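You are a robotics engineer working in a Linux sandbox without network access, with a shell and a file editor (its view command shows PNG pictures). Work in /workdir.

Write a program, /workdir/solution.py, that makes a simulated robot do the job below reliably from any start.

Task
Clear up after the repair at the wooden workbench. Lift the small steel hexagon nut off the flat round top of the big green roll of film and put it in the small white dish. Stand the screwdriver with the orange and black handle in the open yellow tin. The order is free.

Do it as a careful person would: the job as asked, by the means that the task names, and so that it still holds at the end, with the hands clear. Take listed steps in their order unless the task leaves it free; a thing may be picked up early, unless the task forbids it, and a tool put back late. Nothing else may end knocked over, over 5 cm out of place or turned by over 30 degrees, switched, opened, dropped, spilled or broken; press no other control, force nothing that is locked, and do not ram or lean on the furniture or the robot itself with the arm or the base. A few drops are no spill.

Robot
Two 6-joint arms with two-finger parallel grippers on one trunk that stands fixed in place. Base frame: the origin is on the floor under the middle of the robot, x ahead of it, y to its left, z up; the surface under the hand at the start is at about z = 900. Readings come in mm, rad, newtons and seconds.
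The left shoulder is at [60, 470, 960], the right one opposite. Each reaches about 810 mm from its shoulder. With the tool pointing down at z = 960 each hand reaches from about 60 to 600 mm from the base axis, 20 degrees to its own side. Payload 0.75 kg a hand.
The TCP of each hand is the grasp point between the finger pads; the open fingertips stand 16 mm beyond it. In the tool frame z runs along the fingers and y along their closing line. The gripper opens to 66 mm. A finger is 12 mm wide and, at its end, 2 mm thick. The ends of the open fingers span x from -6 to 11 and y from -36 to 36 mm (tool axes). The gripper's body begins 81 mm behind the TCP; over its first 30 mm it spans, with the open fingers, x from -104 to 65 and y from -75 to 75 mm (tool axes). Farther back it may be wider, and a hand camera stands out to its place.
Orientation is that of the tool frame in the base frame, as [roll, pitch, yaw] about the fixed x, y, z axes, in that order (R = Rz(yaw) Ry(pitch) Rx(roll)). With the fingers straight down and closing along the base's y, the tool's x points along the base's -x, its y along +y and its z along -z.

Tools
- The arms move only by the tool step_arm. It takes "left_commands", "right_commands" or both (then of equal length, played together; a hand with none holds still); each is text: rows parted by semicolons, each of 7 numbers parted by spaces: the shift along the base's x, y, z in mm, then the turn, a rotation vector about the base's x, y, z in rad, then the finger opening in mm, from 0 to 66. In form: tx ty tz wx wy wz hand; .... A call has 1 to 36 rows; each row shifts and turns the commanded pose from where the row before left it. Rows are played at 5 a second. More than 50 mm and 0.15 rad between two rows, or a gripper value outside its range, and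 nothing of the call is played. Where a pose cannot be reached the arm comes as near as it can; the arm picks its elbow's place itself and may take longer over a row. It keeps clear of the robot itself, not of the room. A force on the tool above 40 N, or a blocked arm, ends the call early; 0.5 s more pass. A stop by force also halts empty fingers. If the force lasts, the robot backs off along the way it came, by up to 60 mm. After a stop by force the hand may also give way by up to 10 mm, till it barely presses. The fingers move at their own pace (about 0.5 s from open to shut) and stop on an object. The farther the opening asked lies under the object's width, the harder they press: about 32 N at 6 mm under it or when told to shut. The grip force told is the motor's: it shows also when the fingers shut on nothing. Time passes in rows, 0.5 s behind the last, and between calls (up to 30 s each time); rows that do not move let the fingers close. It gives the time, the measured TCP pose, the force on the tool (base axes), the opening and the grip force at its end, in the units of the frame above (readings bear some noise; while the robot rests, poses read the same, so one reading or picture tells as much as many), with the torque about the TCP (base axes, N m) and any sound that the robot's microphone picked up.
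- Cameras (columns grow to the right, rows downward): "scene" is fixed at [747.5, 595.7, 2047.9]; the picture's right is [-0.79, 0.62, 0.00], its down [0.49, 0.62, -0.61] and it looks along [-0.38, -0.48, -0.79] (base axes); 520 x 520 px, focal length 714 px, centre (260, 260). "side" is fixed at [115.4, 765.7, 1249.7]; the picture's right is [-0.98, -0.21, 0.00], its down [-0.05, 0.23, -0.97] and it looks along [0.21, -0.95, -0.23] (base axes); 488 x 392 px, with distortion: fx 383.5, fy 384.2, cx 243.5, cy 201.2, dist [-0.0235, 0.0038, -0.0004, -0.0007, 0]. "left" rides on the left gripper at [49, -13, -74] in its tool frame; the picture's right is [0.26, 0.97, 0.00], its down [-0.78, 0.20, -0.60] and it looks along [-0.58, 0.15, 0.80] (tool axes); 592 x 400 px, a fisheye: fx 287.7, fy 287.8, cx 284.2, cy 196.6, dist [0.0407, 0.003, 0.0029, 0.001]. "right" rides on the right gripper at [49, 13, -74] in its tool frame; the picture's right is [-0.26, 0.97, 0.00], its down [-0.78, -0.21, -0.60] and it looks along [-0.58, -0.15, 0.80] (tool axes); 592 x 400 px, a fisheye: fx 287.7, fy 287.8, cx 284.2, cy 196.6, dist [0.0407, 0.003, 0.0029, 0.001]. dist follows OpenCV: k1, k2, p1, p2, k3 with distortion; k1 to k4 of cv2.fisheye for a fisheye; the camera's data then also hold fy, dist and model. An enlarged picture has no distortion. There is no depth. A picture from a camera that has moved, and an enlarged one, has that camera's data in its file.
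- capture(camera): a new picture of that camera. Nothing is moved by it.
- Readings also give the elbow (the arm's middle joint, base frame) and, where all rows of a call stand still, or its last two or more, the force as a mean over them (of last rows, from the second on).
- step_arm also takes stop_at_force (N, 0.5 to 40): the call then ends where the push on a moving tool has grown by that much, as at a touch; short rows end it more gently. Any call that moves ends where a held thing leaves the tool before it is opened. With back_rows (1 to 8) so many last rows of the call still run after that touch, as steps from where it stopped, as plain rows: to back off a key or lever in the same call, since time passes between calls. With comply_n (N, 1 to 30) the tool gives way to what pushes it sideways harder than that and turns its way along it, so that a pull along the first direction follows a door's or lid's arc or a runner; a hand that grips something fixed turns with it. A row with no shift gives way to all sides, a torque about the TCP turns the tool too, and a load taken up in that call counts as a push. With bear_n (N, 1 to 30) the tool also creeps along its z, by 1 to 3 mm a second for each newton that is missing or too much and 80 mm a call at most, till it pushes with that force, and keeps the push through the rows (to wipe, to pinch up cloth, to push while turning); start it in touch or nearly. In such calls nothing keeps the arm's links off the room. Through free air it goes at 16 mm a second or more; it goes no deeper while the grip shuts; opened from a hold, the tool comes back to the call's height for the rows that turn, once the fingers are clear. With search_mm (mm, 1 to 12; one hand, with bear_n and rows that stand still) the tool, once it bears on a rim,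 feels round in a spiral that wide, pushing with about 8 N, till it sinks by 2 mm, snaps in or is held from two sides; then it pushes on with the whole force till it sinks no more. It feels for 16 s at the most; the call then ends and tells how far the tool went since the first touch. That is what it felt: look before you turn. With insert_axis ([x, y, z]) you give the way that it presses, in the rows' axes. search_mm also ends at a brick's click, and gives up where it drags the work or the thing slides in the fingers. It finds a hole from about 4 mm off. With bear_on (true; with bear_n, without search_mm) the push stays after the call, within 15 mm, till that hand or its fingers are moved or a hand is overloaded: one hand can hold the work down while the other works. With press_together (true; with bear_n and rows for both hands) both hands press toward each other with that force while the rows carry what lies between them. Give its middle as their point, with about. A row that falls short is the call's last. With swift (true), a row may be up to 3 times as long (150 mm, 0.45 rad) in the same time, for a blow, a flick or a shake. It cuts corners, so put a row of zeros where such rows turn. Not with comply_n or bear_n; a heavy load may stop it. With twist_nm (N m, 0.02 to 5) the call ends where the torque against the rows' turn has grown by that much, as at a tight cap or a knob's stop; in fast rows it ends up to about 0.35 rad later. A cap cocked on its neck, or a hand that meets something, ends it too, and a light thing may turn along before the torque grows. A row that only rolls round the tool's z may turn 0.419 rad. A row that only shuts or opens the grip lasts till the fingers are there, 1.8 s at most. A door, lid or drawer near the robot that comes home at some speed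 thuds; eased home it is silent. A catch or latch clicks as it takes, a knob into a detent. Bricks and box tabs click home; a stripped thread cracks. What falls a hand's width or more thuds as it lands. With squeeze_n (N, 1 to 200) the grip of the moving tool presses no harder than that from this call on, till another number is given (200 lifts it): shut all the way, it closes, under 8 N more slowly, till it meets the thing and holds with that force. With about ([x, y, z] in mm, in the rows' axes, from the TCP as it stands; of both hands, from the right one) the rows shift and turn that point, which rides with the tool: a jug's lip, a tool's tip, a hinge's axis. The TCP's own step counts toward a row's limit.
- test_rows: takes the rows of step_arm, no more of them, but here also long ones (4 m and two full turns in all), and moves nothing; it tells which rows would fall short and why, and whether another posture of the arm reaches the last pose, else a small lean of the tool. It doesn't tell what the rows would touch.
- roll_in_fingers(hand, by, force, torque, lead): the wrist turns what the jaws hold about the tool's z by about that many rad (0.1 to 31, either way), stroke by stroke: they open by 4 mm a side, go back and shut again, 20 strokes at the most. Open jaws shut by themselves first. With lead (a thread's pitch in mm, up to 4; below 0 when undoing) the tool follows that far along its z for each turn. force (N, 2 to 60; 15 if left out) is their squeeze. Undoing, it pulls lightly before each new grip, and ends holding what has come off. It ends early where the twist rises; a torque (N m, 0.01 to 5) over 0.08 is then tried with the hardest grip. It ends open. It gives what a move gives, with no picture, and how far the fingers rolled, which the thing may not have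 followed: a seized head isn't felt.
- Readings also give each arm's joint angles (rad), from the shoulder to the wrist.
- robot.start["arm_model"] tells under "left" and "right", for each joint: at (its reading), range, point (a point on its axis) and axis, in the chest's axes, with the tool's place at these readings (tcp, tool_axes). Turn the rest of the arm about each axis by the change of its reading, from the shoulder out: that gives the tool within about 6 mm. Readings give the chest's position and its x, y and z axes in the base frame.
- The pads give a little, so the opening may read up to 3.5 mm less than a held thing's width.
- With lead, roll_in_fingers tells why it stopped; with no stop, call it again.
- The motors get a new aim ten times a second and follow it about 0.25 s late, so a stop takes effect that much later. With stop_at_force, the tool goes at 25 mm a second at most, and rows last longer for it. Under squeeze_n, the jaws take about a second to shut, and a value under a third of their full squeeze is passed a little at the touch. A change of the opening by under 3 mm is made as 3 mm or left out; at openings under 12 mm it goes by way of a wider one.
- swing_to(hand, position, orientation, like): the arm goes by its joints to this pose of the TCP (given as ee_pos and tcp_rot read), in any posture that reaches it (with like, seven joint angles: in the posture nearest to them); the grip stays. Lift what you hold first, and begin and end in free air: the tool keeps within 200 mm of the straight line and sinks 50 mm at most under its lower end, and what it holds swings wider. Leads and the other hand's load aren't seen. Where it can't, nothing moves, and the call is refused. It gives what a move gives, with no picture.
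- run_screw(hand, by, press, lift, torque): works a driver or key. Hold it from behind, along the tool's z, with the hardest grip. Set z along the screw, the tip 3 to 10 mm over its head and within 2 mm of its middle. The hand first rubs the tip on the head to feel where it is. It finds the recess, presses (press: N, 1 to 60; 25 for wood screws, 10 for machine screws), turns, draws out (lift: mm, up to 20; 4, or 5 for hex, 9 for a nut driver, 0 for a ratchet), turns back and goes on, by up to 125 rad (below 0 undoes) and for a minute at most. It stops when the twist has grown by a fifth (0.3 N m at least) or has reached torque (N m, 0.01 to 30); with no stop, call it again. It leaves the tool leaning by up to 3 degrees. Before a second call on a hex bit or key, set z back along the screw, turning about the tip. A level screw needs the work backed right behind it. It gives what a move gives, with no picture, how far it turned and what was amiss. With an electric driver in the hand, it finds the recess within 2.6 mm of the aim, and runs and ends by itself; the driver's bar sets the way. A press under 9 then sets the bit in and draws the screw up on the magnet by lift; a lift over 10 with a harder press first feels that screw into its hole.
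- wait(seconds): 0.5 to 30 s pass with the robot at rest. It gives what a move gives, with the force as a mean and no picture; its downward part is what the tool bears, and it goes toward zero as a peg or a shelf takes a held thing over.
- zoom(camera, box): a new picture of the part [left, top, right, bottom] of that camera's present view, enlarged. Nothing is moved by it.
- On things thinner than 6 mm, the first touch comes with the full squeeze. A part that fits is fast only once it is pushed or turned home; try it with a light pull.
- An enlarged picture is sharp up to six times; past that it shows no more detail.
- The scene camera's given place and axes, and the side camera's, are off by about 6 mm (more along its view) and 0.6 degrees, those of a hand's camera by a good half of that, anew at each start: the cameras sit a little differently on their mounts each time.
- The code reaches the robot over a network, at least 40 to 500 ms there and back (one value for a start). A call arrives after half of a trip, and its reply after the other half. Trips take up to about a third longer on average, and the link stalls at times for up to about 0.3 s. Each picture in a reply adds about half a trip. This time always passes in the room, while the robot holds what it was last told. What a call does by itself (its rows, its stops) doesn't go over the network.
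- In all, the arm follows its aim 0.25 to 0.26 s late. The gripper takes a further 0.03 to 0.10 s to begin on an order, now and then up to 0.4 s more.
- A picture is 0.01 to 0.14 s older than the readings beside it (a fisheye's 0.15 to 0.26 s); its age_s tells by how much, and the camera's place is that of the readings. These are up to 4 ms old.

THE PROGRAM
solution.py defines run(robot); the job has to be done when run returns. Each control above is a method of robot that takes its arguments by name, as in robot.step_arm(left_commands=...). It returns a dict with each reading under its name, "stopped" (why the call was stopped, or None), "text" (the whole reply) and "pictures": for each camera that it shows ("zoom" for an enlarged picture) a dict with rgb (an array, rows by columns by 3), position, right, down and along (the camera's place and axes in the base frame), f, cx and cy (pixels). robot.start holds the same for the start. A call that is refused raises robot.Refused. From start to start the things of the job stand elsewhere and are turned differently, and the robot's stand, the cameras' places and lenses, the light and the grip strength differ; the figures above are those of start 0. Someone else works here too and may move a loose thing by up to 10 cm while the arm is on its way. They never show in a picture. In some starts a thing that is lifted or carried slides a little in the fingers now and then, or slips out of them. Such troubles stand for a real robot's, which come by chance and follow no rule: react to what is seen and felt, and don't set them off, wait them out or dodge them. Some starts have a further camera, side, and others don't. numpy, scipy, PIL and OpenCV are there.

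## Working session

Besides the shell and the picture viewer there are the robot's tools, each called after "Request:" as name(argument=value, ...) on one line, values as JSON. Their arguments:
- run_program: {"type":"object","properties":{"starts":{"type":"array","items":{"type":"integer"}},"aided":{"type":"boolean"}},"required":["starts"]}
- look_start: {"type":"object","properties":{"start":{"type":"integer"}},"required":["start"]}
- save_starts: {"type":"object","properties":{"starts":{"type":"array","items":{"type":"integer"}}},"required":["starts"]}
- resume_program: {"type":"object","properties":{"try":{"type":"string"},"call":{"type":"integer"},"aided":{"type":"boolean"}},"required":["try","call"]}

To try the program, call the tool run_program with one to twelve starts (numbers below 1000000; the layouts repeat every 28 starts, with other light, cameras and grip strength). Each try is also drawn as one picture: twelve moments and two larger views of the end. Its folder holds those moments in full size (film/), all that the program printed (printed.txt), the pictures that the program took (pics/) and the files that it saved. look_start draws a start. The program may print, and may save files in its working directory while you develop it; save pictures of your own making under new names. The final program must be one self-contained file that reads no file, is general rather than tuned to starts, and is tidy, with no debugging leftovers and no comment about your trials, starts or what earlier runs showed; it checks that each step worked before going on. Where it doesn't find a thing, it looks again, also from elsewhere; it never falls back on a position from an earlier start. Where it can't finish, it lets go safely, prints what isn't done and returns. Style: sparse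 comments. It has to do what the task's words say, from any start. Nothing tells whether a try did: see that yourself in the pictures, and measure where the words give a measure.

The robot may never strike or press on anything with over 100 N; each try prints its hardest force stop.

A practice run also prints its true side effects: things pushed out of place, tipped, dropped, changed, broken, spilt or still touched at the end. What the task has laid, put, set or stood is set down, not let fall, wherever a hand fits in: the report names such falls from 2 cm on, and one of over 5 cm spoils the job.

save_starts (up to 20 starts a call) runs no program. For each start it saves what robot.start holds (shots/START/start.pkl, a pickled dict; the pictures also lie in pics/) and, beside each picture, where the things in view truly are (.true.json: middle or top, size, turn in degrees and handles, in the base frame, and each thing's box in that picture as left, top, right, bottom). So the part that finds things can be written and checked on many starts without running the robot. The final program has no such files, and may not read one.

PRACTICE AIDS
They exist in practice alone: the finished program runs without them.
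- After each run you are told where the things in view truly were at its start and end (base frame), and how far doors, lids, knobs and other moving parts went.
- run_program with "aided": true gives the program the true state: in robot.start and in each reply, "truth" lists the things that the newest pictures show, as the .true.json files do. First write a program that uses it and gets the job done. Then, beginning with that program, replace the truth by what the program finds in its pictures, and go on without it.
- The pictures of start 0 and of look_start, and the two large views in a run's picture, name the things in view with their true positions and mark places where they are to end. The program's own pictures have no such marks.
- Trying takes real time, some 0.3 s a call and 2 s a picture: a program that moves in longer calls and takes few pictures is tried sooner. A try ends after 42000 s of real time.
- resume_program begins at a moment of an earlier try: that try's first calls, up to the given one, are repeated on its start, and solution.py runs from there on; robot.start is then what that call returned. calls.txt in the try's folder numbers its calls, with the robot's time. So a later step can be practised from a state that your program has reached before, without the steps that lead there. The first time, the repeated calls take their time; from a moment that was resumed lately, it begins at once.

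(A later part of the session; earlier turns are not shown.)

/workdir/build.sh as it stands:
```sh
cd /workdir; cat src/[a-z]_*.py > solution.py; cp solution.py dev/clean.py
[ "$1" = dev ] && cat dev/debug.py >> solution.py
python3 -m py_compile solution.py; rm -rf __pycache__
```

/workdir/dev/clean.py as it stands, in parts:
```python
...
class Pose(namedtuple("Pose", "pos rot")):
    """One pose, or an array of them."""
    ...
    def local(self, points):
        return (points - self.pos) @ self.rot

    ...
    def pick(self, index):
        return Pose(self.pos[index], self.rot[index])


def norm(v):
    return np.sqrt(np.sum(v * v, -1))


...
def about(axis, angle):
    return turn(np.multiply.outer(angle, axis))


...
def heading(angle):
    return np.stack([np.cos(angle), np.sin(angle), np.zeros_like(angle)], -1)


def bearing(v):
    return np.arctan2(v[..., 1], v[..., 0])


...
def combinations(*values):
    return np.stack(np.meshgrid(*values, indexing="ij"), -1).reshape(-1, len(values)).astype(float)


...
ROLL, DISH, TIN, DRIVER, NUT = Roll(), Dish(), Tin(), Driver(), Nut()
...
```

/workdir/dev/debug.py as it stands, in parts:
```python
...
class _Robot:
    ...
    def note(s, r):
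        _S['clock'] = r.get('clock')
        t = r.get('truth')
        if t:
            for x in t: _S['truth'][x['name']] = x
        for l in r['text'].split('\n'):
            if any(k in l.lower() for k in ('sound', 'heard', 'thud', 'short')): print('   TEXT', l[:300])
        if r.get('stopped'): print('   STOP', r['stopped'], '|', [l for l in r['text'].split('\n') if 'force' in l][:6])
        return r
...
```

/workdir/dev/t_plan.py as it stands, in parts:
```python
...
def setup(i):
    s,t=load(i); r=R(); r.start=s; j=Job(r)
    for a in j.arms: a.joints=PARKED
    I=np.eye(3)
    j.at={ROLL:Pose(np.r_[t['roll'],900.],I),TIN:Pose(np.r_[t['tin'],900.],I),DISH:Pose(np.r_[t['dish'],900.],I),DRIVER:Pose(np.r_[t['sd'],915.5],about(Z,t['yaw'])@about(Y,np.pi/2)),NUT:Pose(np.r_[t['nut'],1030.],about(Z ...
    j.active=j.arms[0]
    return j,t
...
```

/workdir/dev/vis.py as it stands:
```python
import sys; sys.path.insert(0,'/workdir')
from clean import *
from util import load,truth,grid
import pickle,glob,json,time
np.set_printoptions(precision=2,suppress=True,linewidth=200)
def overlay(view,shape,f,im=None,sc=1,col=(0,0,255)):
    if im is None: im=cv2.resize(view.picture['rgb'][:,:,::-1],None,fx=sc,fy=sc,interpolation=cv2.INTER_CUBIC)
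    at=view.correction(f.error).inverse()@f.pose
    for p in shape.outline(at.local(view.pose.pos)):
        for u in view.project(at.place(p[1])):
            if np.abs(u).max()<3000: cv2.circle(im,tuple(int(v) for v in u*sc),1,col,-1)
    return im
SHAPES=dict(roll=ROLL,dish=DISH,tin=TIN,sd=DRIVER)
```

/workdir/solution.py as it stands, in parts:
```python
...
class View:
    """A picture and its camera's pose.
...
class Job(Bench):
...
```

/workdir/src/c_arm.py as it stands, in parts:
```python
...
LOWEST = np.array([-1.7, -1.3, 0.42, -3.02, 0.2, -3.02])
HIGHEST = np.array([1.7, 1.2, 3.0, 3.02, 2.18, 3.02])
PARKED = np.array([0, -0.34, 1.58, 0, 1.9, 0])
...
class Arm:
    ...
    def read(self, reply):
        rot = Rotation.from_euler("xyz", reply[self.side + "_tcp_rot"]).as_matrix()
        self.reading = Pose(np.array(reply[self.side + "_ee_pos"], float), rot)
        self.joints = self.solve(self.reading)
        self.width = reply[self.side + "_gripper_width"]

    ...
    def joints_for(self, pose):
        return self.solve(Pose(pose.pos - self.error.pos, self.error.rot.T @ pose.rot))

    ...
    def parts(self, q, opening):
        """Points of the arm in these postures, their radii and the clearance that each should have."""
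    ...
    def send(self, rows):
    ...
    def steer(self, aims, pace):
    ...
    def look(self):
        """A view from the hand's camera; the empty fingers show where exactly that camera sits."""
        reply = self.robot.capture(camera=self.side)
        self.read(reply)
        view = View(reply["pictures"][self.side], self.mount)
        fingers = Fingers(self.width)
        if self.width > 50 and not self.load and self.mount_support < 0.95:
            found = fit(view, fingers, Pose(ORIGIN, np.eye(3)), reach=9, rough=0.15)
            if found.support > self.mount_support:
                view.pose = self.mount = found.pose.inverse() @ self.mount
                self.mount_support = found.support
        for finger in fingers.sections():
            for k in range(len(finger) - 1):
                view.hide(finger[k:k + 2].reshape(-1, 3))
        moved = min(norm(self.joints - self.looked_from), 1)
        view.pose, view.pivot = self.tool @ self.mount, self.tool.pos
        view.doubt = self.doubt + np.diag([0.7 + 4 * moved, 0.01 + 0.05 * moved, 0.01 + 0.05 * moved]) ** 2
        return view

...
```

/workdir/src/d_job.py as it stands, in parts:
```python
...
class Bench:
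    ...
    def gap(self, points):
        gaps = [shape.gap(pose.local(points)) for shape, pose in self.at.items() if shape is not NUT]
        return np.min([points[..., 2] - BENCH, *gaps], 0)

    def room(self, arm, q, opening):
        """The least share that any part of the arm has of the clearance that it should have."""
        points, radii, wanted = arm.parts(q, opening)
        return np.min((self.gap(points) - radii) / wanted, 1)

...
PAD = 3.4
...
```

```bash
cd /workdir/dev && python3 - <<'EOF'
from t_plan import *
for i in (0,7,8,11,19,20,21,25):
    j,t=setup(i); a=heading(t['yaw'])[:2]
    print(i,'handle',t['handle'],'yaw',round(np.degrees(t['yaw'])),'tin',t['tin'],'roll',t['roll'],'dish',t['dish'])
    for arm in j.arms:
        sh=arm.shoulder[:2]; print('    ',arm.side,[round(norm(t['sd']+s*a-sh)) for s in (-90,-58,-12,15,60,95)],'rel yaw',round(np.degrees((t['yaw']-bearing(t['handle']-sh)+np.pi)%(2*np.pi)-np.pi)))
EOF
```

```text
0 handle [497.  13.] yaw 166 tin [ 522. -147.] roll [517. 230.] dish [271. 257.]
     left [661, 633, 595, 573, 537, 510] rel yaw -148
     right [668, 652, 632, 621, 605, 595] rel yaw 118
7 handle [532.  61.] yaw -8 tin [ 354. -121.] roll [550. 232.] dish [298. 268.]
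     left [597, 623, 662, 686, 725, 756] rel yaw 33
     right [692, 710, 736, 752, 781, 804] rel yaw -56
8 handle [674. -38.] yaw -99 tin [ 548. -187.] roll [659. 130.] dish [499. 167.]
     left [780, 796, 820, 836, 862, 884] rel yaw -59
     right [774, 752, 720, 703, 675, 654] rel yaw -134
11 handle [606. -52.] yaw 178 tin [ 577. -193.] roll [600. 205.] dish [413.  60.]
     left [781, 757, 723, 704, 673, 650] rel yaw -138
     right [714, 689, 654, 634, 603, 579] rel yaw 141
19 handle [ 581. -138.] yaw 115 tin [ 430. -148.] roll [515. 130.] dish [313. 125.]
     left [833, 802, 758, 732, 689, 656] rel yaw 164
     right [614, 617, 625, 631, 643, 655] rel yaw 82
20 handle [567.  55.] yaw -109 tin [432. -11.] roll [600. 275.] dish [429. 274.]
     left [644, 654, 671, 683, 703, 721] rel yaw -70
     right [760, 731, 690, 666, 626, 596] rel yaw -155
21 handle [571. -54.] yaw 163 tin [ 503. -233.] roll [552. 130.] dish [351. 146.]
     left [761, 733, 693, 670, 632, 603] rel yaw -151
     right [678, 660, 636, 622, 602, 589] rel yaw 124
25 handle [523.  66.] yaw -156 tin [ 437. -126.] roll [550. 215.] dish [301.  91.]
     left [629, 615, 597, 588, 575, 567] rel yaw -115
     right [738, 709, 668, 644, 605, 575] rel yaw 155
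```

Request:
run_program(starts=[1], aided=true)

```text
start 1: the program ran to its end; ended at 9 s after 4 calls; force stops 0; side effects: none; picture: runs/011_start1/film.png
truly, at the start (base frame, mm): nut middle [485.0, 143.0, 1034.0], turned -90.0 degrees; oven dish top [305.0, 165.0, 904.0], turned 139.0 degrees; cross screwdriver middle [397.0, -33.0, 915.0], turned 173.0 degrees; tea tin middle [497.0, -211.0, 952.0], turned -66.0 degrees; drying dish middle [305.0, 165.0, 915.0], turned 139.0 degrees; hex key middle [450.0, -337.0, 902.0], turned -70.0 degrees; scrubbing brush middle [367.0, -700.0, 942.0], turned 0.0 degrees; rubber mallet middle [450.0, -487.0, 929.0], turned 0.0 degrees; film roll middle [550.0, 143.0, 965.0], turned -90.0 degrees; seal jaw middle [650.0, -457.0, 920.0], turned -96.0 degrees; pull wheel middle [650.0, -590.0, 930.0], turned -96.0 degrees
truly, at the end (base frame, mm): nut middle [485.0, 143.0, 1034.0], turned -90.0 degrees; oven dish top [305.0, 165.0, 904.0], turned 139.0 degrees; cross screwdriver middle [397.0, -33.0, 915.0], turned 173.0 degrees; tea tin middle [497.0, -211.0, 952.0], turned -66.0 degrees; drying dish middle [305.0, 165.0, 915.0], turned 139.0 degrees; film roll middle [550.0, 143.0, 965.0], turned -90.0 degrees; hex key middle [450.0, -337.0, 902.0], turned -70.0 degrees; scrubbing brush middle [367.0, -700.0, 942.0], turned 0.0 degrees; rubber mallet middle [450.0, -487.0, 929.0], turned 0.0 degrees; seal jaw middle [650.0, -457.0, 920.0], turned -96.0 degrees; pull wheel middle [650.0, -590.0, 930.0], turned -96.0 degrees
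[3.6]   swing left to [  0. -19.  91.   0. 109.   0.] left [-4.4  3.2 10.4] lag [ 29.  19. -28. -19.  25.  21.] w 66.0
[None] #0 watch film 0.96/1.00 tin 0.78/1.00 dish 0.98/1.00 scre 0.96/1.00 {'film': array([550., 140.]), 'tin': array([ 500., -214.]), 'dish': array([306., 161.]), 'scre': array([400., -37.])}
[9.1]   swing left to [-40.   7.  75. -15.  99. -88.] left [ -7.    0.9 -11.5] lag [  3. -20.  19.  12.   5.   2.] w 66.0
Traceback (most recent call last):
  File "solution.py", line 1145, in sight
    try: r = _sight(self, arm, target, *a); return r
             ~~~~~~^^^^^^^^^^^^^^^^^^^^^^^
  File "solution.py", line 767, in sight
    self.view = view = arm.look()
                       ~~~~~~~~^^
  File "solution.py", line 606, in look
    self.read(reply)
    ~~~~~~~~~^^^^^^^
  File "solution.py", line 513, in read
    rot = Rotation.from_euler("xyz", reply[self.side + "_tcp_rot"]).as_matrix()
                                     ~~~~~^^^^^^^^^^^^^^^^^^^^^^^^
KeyError: 'left_tcp_rot'

During handling of the above exception, another exception occurred:

Traceback (most recent call last):
  File "solution.py", line 1180, in run
    try: _run(_Robot(robot))
         ~~~~^^^^^^^^^^^^^^^
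  File "solution.py", line 1092, in run
    print("Done:" if job.attempt(step) else "Not done:", what)
                     ~~~~~~~~~~~^^^^^^
  File "solution.py", line 1079, in attempt
    if step():
       ~~~~^^
  File "solution.py", line 936, in clear_nut
    self.find(DISH)
    ~~~~~~~~~^^^^^^
  File "solution.py", line 830, in find
    if self.sight(plan.arm, shape, 480):
       ~~~~~~~~~~^^^^^^^^^^^^^^^^^^^^^^
  File "solution.py", line 1148, in sight
    _LOG.append(dict(state, picture=self.view.picture, side=arm.side, target=n, reading=tuple(arm.reading), mount=tuple(arm.mount), width=arm.width, truth=dict(_S['truth']), after={k.name: tuple(v) for k, v in self.at.items()}, error_after=tuple(arm.error)))
                                    ^^^^^^^^^^^^^^^^^
AttributeError: 'NoneType' object has no attribute 'picture'

cpu 0 clock None
```

```bash
cd /workdir && python3 - <<'EOF'
s=open('src/c_arm.py').read()
s=s.replace('''        reply = self.robot.capture(camera=self.side)
        self.read(reply)
        view = View(reply["pictures"][self.side], self.mount)
''','''        view = View(self.robot.capture(camera=self.side)["pictures"][self.side], self.mount)
''')
open('src/c_arm.py','w').write(s)
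s=open('dev/debug.py').read()
s=s.replace("_S['clock'] = r.get('clock')","_S['clock'] = r.get('clock', _S['clock'])")
open('dev/debug.py','w').write(s)
EOF
sh build.sh && cat >> solution.py <<'EOF'
def run(robot):
    np.set_printoptions(precision=1, suppress=True, linewidth=220)
    job=Job(robot)
    for arm in job.arms:
        def show(tag): print(arm.side,tag,arm.reading.pos,((arm.joints-arm.aim)*1000).round())
        show('start')
        arm.send(np.zeros((3,6))); show('zero')
        for k in range(2):
            p=arm.reading; q=arm.joints
            try:
                r=robot.swing_to(hand=arm.side,position=list(p.pos),orientation=list(Rotation.from_matrix(p.rot).as_euler('xyz')),like=last[arm.side+'_joint angles'] if k else robot.start[arm.side+'_joint angles'])
                arm.aim=q; arm.read(r); show('synced %s'%r['clock'])
            except robot.Refused as e: print('refused',e)
            for q in (PARKED+[0,0.01,0,0,0,0],PARKED+[.5*(1 if arm.side=='right' else -1),.5,-.4,.3,-.3,.5],PARKED+[.7*(1 if arm.side=='right' else -1),.9,-.8,.3,-.5,1.5],PARKED+[.5*(1 if arm.side=='right' else -1),.3,-.4,.3,-.3,.5]):
                arm.steer(np.linspace(arm.aim,q,40),32); show('moved')
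                last=robot.wait(seconds=1); arm.read(last); show('   wait')
EOF
```

```text
(no output)
```

Request:
run_program(starts=[1], aided=true)

```text
start 1: the program ran to its end; ended at 82 s after 38 calls; force stops 0; side effects: none; picture: runs/012_start1/film.png
truly, at the start (base frame, mm): nut middle [485.0, 143.0, 1034.0], turned -90.0 degrees; oven dish top [305.0, 165.0, 904.0], turned 139.0 degrees; cross screwdriver middle [397.0, -33.0, 915.0], turned 173.0 degrees; tea tin middle [497.0, -211.0, 952.0], turned -66.0 degrees; drying dish middle [305.0, 165.0, 915.0], turned 139.0 degrees; hex key middle [450.0, -337.0, 902.0], turned -70.0 degrees; scrubbing brush middle [367.0, -700.0, 942.0], turned 0.0 degrees; rubber mallet middle [450.0, -487.0, 929.0], turned 0.0 degrees; film roll middle [550.0, 143.0, 965.0], turned -90.0 degrees; seal jaw middle [650.0, -457.0, 920.0], turned -96.0 degrees; pull wheel middle [650.0, -590.0, 930.0], turned -96.0 degrees
truly, at the end (base frame, mm): nut middle [485.0, 143.0, 1034.0], turned -90.0 degrees; oven dish top [305.0, 165.0, 904.0], turned 139.0 degrees; cross screwdriver middle [397.0, -33.0, 915.0], turned 173.0 degrees; tea tin middle [497.0, -211.0, 952.0], turned -66.0 degrees; film roll middle [550.0, 143.0, 965.0], turned -90.0 degrees; hex key middle [450.0, -337.0, 902.0], turned -70.0 degrees; drying dish middle [305.0, 165.0, 915.0], turned 139.0 degrees; rubber mallet middle [450.0, -487.0, 929.0], turned 0.0 degrees; seal jaw middle [650.0, -457.0, 920.0], turned -96.0 degrees
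left start [ 264.5  119.  1191.2] [0. 0. 0. 0. 0. 0.]
left zero [ 264.8  119.1 1191.2] [-0.  0. -0.  3.  0.  1.]
left synced 2.1 [ 264.8  118.4 1189.8] [-1.  4. -0.  0.  1. -1.]
left moved [ 307.8  467.3 1153.2] [-12.  28.  -7.   1.   5. -15.]
left    wait [ 307.7  467.3 1153. ] [-12.  28.  -6.   1.   5. -15.]
left moved [ 472.   312.7 1122.2] [ 2. 14. -2. -2. 13. -3.]
left    wait [ 472.2  312.5 1122.7] [ 1. 15. -5.  0. 14. -3.]
left moved [ 540.1  145.2 1066.2] [ 5.  2. 23. -2. -4. -5.]
left    wait [ 540.3  144.9 1066.4] [ 5.  4. 19. -2. -2. -4.]
left moved [ 443.1  328.4 1198.5] [ 2. 37. -5. -3. -0.  6.]
left    wait [ 442.3  328.9 1198.1] [ 3. 34. -1. -3.  0.  4.]
left synced 23.3 [ 442.3  328.9 1198. ] [ 0. -0.  1. -0. -0. -0.]
left moved [ 306.9  470.1 1153.2] [-3. 22. -2.  4.  1.  2.]
left    wait [ 305.9  470.4 1152.9] [ 2. 19.  2. -1.  0.  1.]
left moved [ 468.9  314.7 1122.2] [ 2. -0. 18.  0.  7. -5.]
left    wait [ 469.5  313.8 1122.4] [ 0.  1. 16.  1.  5. -6.]
left moved [ 539.5  144.5 1067.2] [ 4. 11.  3. -4. 14.  3.]
left    wait [ 540.1  143.8 1067.4] [ 4. 14. -2. -3. 14.  4.]
left moved [ 441.8  327.8 1198.2] [-1. 30.  5. -2. -6.  3.]
left    wait [ 441.5  328.1 1198. ] [-1. 28.  8. -2. -7.  3.]
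right start [ 300.5 -470.  1158.1] [0. 0. 0. 0. 0. 0.]
right zero [ 300.1 -470.3 1158.2] [-3.  1. -1.  2.  4. -1.]
right synced 44.9 [ 300.1 -470.3 1158.2] [0. 0. 0. 0. 0. 0.]
right moved [ 301.6 -470.5 1155.9] [-5.  1.  7.  4.  2. -5.]
right    wait [ 301.7 -470.4 1155.9] [-5.  2.  7.  4.  2. -5.]
right moved [ 414.6 -211.5 1120.1] [-1.  3. 19. -9.  2. -1.]
right    wait [ 414.8 -211.2 1120.5] [-1.  5. 16. -8.  3. -1.]
right moved [ 465.2  -55.8 1066.9] [-3.  9.  7. -5. 10. -2.]
right    wait [ 465.4  -55.5 1067.2] [-3. 11.  3. -4. 12. -4.]
right moved [ 386.4 -223.2 1198.7] [ 4. 36. -4. -2. -5.  3.]
right    wait [ 386.2 -223.4 1198.5] [ 3. 36. -3. -1. -4.  3.]
right synced 63.4 [ 386.1 -223.8 1197.4] [ 0. -0.  3. -2.  0.  0.]
right moved [ 306.7 -468.9 1152.3] [ 1. 16.  6.  5. -8.  2.]
right    wait [ 306.4 -469.  1152. ] [ 1. 15.  9.  4. -9.  2.]
right moved [ 414.2 -211.6 1121. ] [-2.  2. 18. -5.  3. -1.]
right    wait [ 414.4 -211.2 1121.4] [-2.  2. 18. -4.  1. -2.]
right moved [ 465.9  -56.8 1065.3] [-5.  8. 15. -3.  7. -3.]
right    wait [ 466.1  -56.5 1065.7] [-5.  8. 13. -3.  5. -3.]
right moved [ 385.6 -224.5 1198.9] [ 2. 31.  2. -3. -6.  5.]
right    wait [ 384.7 -225.  1198.9] [ 3. 29.  3. -4. -3.  6.]
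```

```bash
cd /workdir/dev && cat > t_8.py <<'EOF'
from t_plan import *
j,t=setup(int(sys.argv[1]))
for arm in j.arms:
  for s in (-85,-58,-35,-12,12,30,50,70,90):
    w=20 if s>0 else 48
    pitch,roll,flip,depth=combinations(np.radians(np.arange(-70,71,5)),np.radians(np.arange(-60,61,5)),[0,np.pi],[6,9,12]).T
    rot=about(Z, roll) @ about(Y, np.pi / 2 - pitch) @ about(Z, flip)
    pos=s*Z-PAD*rot[...,0]-depth[:,None]*rot[...,2]
    G=j.at[DRIVER]@Pose(pos,rot); q=arm.joints_for(G); m=np.minimum(q-LOWEST,HIGHEST-q).min(1); ok=np.flatnonzero(m>0.02)
    if not len(ok): continue
    P,rad,want=arm.parts(q[ok],w); g=j.gap(P)-rad; room=(g/want).min(1)
    for k in np.argsort(-room)[:2]:
        i=ok[k]; print(arm.side,'s',s,'n',len(ok),'room %.2f'%room[k],'pitch/roll/flip',np.degrees([pitch[i],roll[i],flip[i]]).round(),depth[i],'q',np.degrees(q[i]).round(),'worst',G.pick(i).local(P[k,np.argmin(g[k]/want)]).round(),P[k,np.argmin(g[k]/want)].round())
EOF
python3 t_8.py 8
```

```text
left s -85 n 23 room -9.74 pitch/roll/flip [20. 60.  0.] 12.0 q [-40.  66.  27.  16.  27.  60.] worst [  8. -26.  16.] [670.  -6. 890.]
left s -85 n 23 room -9.76 pitch/roll/flip [ 20.  60. 180.] 12.0 q [ -39.   65.   29.   16.   25. -119.] worst [-1. 26. 16.] [671.  -6. 890.]
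right s -85 n 171 room -5.89 pitch/roll/flip [-60.  40. 180.] 12.0 q [  29.   66.   30.   58.   35. -110.] worst [ 8. 26. 16.] [663.  -6. 894.]
right s -85 n 171 room -5.95 pitch/roll/flip [-55.  40. 180.] 12.0 q [  31.   64.   30.   47.   33. -100.] worst [ 8. 26. 16.] [663.  -7. 894.]
right s -58 n 333 room -2.53 pitch/roll/flip [-70.  30. 180.] 12.0 q [  24.   68.   30.   73.   47. -115.] worst [ 8. 26. 16.] [655. -32. 897.]
right s -58 n 333 room -2.68 pitch/roll/flip [-65.  30. 180.] 12.0 q [  25.   65.   32.   66.   44. -110.] worst [ 8. 26. 16.] [655. -32. 897.]
right s -35 n 452 room -0.23 pitch/roll/flip [-55.  20. 180.] 12.0 q [ 25.  64.  27.  47.  51. -85.] worst [   4.   47. -237.] [ 547. -247. 1033.]
right s -35 n 452 room -0.27 pitch/roll/flip [-60.  20. 180.] 12.0 q [ 23.  64.  31.  56.  50. -93.] worst [ 65.  25. -66.] [ 637. -154.  893.]
right s -12 n 564 room 0.20 pitch/roll/flip [-45.  20.   0.] 12.0 q [ 25.  59.  34.  35.  52. 102.] worst [-104.  -30.  -95.] [ 615. -227.  905.]
right s -12 n 564 room 0.05 pitch/roll/flip [-40.  20.   0.] 12.0 q [ 26.  61.  27.  27.  56. 110.] worst [  -0.  -50. -125.] [ 572. -159.  995.]
right s 12 n 689 room 0.18 pitch/roll/flip [-20.  40.   0.] 9.0 q [ 34.  49.  50. -15.  38. 133.] worst [-40. -25. -81.] [ 589. -167.  953.]
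right s 12 n 689 room 0.16 pitch/roll/flip [-20.  35.   0.] 12.0 q [ 33.  51.  44.  -8.  46. 129.] worst [ -40.   -0. -125.] [ 585. -182. 1009.]
right s 30 n 782 room 0.24 pitch/roll/flip [-15.  30. 180.] 9.0 q [ 32.  57.  30.  -8.  61. -51.] worst [ 35.  50. -81.] [ 570. -164.  959.]
right s 30 n 782 room 0.21 pitch/roll/flip [-15.  30. 180.] 12.0 q [ 32.  56.  32.  -8.  60. -51.] worst [ 35.  25. -81.] [ 590. -168.  974.]
right s 50 n 885 room 0.13 pitch/roll/flip [-35.  15.   0.] 9.0 q [ 22.  53.  40.  27.  59. 108.] worst [ 35. -75. -81.] [ 558. -154.  985.]
right s 50 n 885 room 0.12 pitch/roll/flip [-20.  25.   0.] 12.0 q [ 28.  50.  42.   2.  56. 122.] worst [-22. -37. -81.] [ 583. -188.  971.]
right s 70 n 996 room 0.25 pitch/roll/flip [-40.   5. 180.] 12.0 q [ 18.  58.  29.  35.  72. -70.] worst [-40.  50. -81.] [ 592. -180. 1010.]
right s 70 n 996 room 0.22 pitch/roll/flip [-50.  15. 180.] 12.0 q [ 16.  48.  55.  51.  53. -95.] worst [ -0.  50. -81.] [ 580. -221.  963.]
right s 90 n 1089 room 0.39 pitch/roll/flip [-50.  -5. 180.] 12.0 q [ 12.  61.  29.  49.  77. -72.] worst [-40.  75. -81.] [ 578. -215. 1015.]
right s 90 n 1089 room 0.38 pitch/roll/flip [-45.   0. 180.] 12.0 q [ 14.  58.  33.  43.  74. -74.] worst [ -0.  75. -81.] [ 567. -234.  984.]
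```

Request:
look_start(start=8)

```text
clock: 0.0
left_ee_pos: [255.6, 655.7, 1187.2]
left_tcp_rot: [-3.124, -0.019, 3.142]
left_contact_force: [0.2, -0.4, -0.3]
left_moment: [0.04, -0.04, 0.02]
left_gripper_width: 65.9
left_grip_force: 0.1
left_joint angles: [-0.759, -0.195, 0.0, 1.351, -0.002, 2.011, -0.761]
left_elbow: [60.0, 470.1, 1265.9]
right_ee_pos: [262.2, -124.4, 1191.7]
right_tcp_rot: [-3.133, -0.006, 3.141]
right_contact_force: [-0.6, -1.3, -2.4]
right_moment: [0.06, -0.01, -0.01]
right_gripper_width: 65.9
right_grip_force: 0.1
right_joint angles: [1.042, 0.33, 0.0, 0.653, 0.0, 2.171, 1.04]
right_elbow: [137.0, -338.1, 1224.9]
chest position: [0.1, 0.1, 959.9]
chest axes: [[1.0, -0.0002, 0.0], [0.0002, 1.0, 0.0], [0.0, 0.0, 1.0]]
pictures: runs/013_start8/pics/000_scene.png, runs/013_start8/pics/000_right.png, runs/013_start8/pics/000_left.png, runs/013_start8/pics/000_side.png
```

```bash
cd /workdir && cat build.sh && wc -l src/*.py dev/*.py && cat src/a_base.py
```

```text
cd /workdir; cat src/[a-z]_*.py > solution.py; cp solution.py dev/clean.py
[ "$1" = dev ] && cat dev/debug.py >> solution.py
python3 -m py_compile solution.py; rm -rf __pycache__
    92 src/a_base.py
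   391 src/b_vision.py
   142 src/c_arm.py
   467 src/d_job.py
  1092 dev/clean.py
    93 dev/debug.py
    36 dev/kin.py
    12 dev/mont.py
    31 dev/stats.py
    11 dev/summ.py
    13 dev/t_8.py
    14 dev/t_crop.py
    16 dev/t_fing.py
    34 dev/t_fing2.py
    15 dev/t_fixed.py
    23 dev/t_plan.py
    40 dev/util.py
    13 dev/vis.py
  2535 total
"""Puts the nut from the film roll in the dish and stands the screwdriver in the tin.

Lengths are in mm, angles in rad. The scene camera gives a rough map; each grasp and each
setting-down is steered by the hand's own camera, by fitting the things' known shapes to edges.
"""
from collections import namedtuple

import cv2
import numpy as np
from scipy.spatial.transform import Rotation

BENCH = 900.0
X, Y, Z = np.eye(3)
ORIGIN = np.zeros(3)


class Trouble(Exception):
    """A step didn't work and has to be begun anew."""


# ---------------------------------------------------------------- geometry

class Pose(namedtuple("Pose", "pos rot")):
    """One pose, or an array of them."""

    def __matmul__(self, other):
        return Pose(self.pos + (self.rot @ other.pos[..., None])[..., 0], self.rot @ other.rot)

    def inverse(self):
        back = np.swapaxes(self.rot, -1, -2)
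        return Pose(-(back @ self.pos[..., None])[..., 0], back)

    def place(self, points):
        pos = self.pos if points.ndim == 1 else self.pos[..., None, :]
        return pos + points @ np.swapaxes(self.rot, -1, -2)

    def local(self, points):
        return (points - self.pos) @ self.rot

    def shifted(self, by):
        return Pose(self.pos + by, self.rot)

    def pick(self, index):
        return Pose(self.pos[index], self.rot[index])


def norm(v):
    return np.sqrt(np.sum(v * v, -1))


def unit(v):
    return v / (norm(v)[..., None] + 1e-12)


def turn(vector):
    if vector.ndim == 1:
        return cv2.Rodrigues(vector)[0]
    return Rotation.from_rotvec(vector.reshape(-1, 3)).as_matrix().reshape(*vector.shape, 3)


def about(axis, angle):
    return turn(np.multiply.outer(angle, axis))


def turn_vector(rot):
    return Rotation.from_matrix(rot).as_rotvec()


def ramp(v, zero, one):
    return np.clip((v - zero) / (one - zero), 0, 1)


def heading(angle):
    return np.stack([np.cos(angle), np.sin(angle), np.zeros_like(angle)], -1)


def bearing(v):
    return np.arctan2(v[..., 1], v[..., 0])


def round_angles(count):
    return np.arange(count) * 2 * np.pi / count


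def circle(radius, z, count):
    return radius * heading(round_angles(count)) + z * Z


def combinations(*values):
    return np.stack(np.meshgrid(*values, indexing="ij"), -1).reshape(-1, len(values)).astype(float)
```

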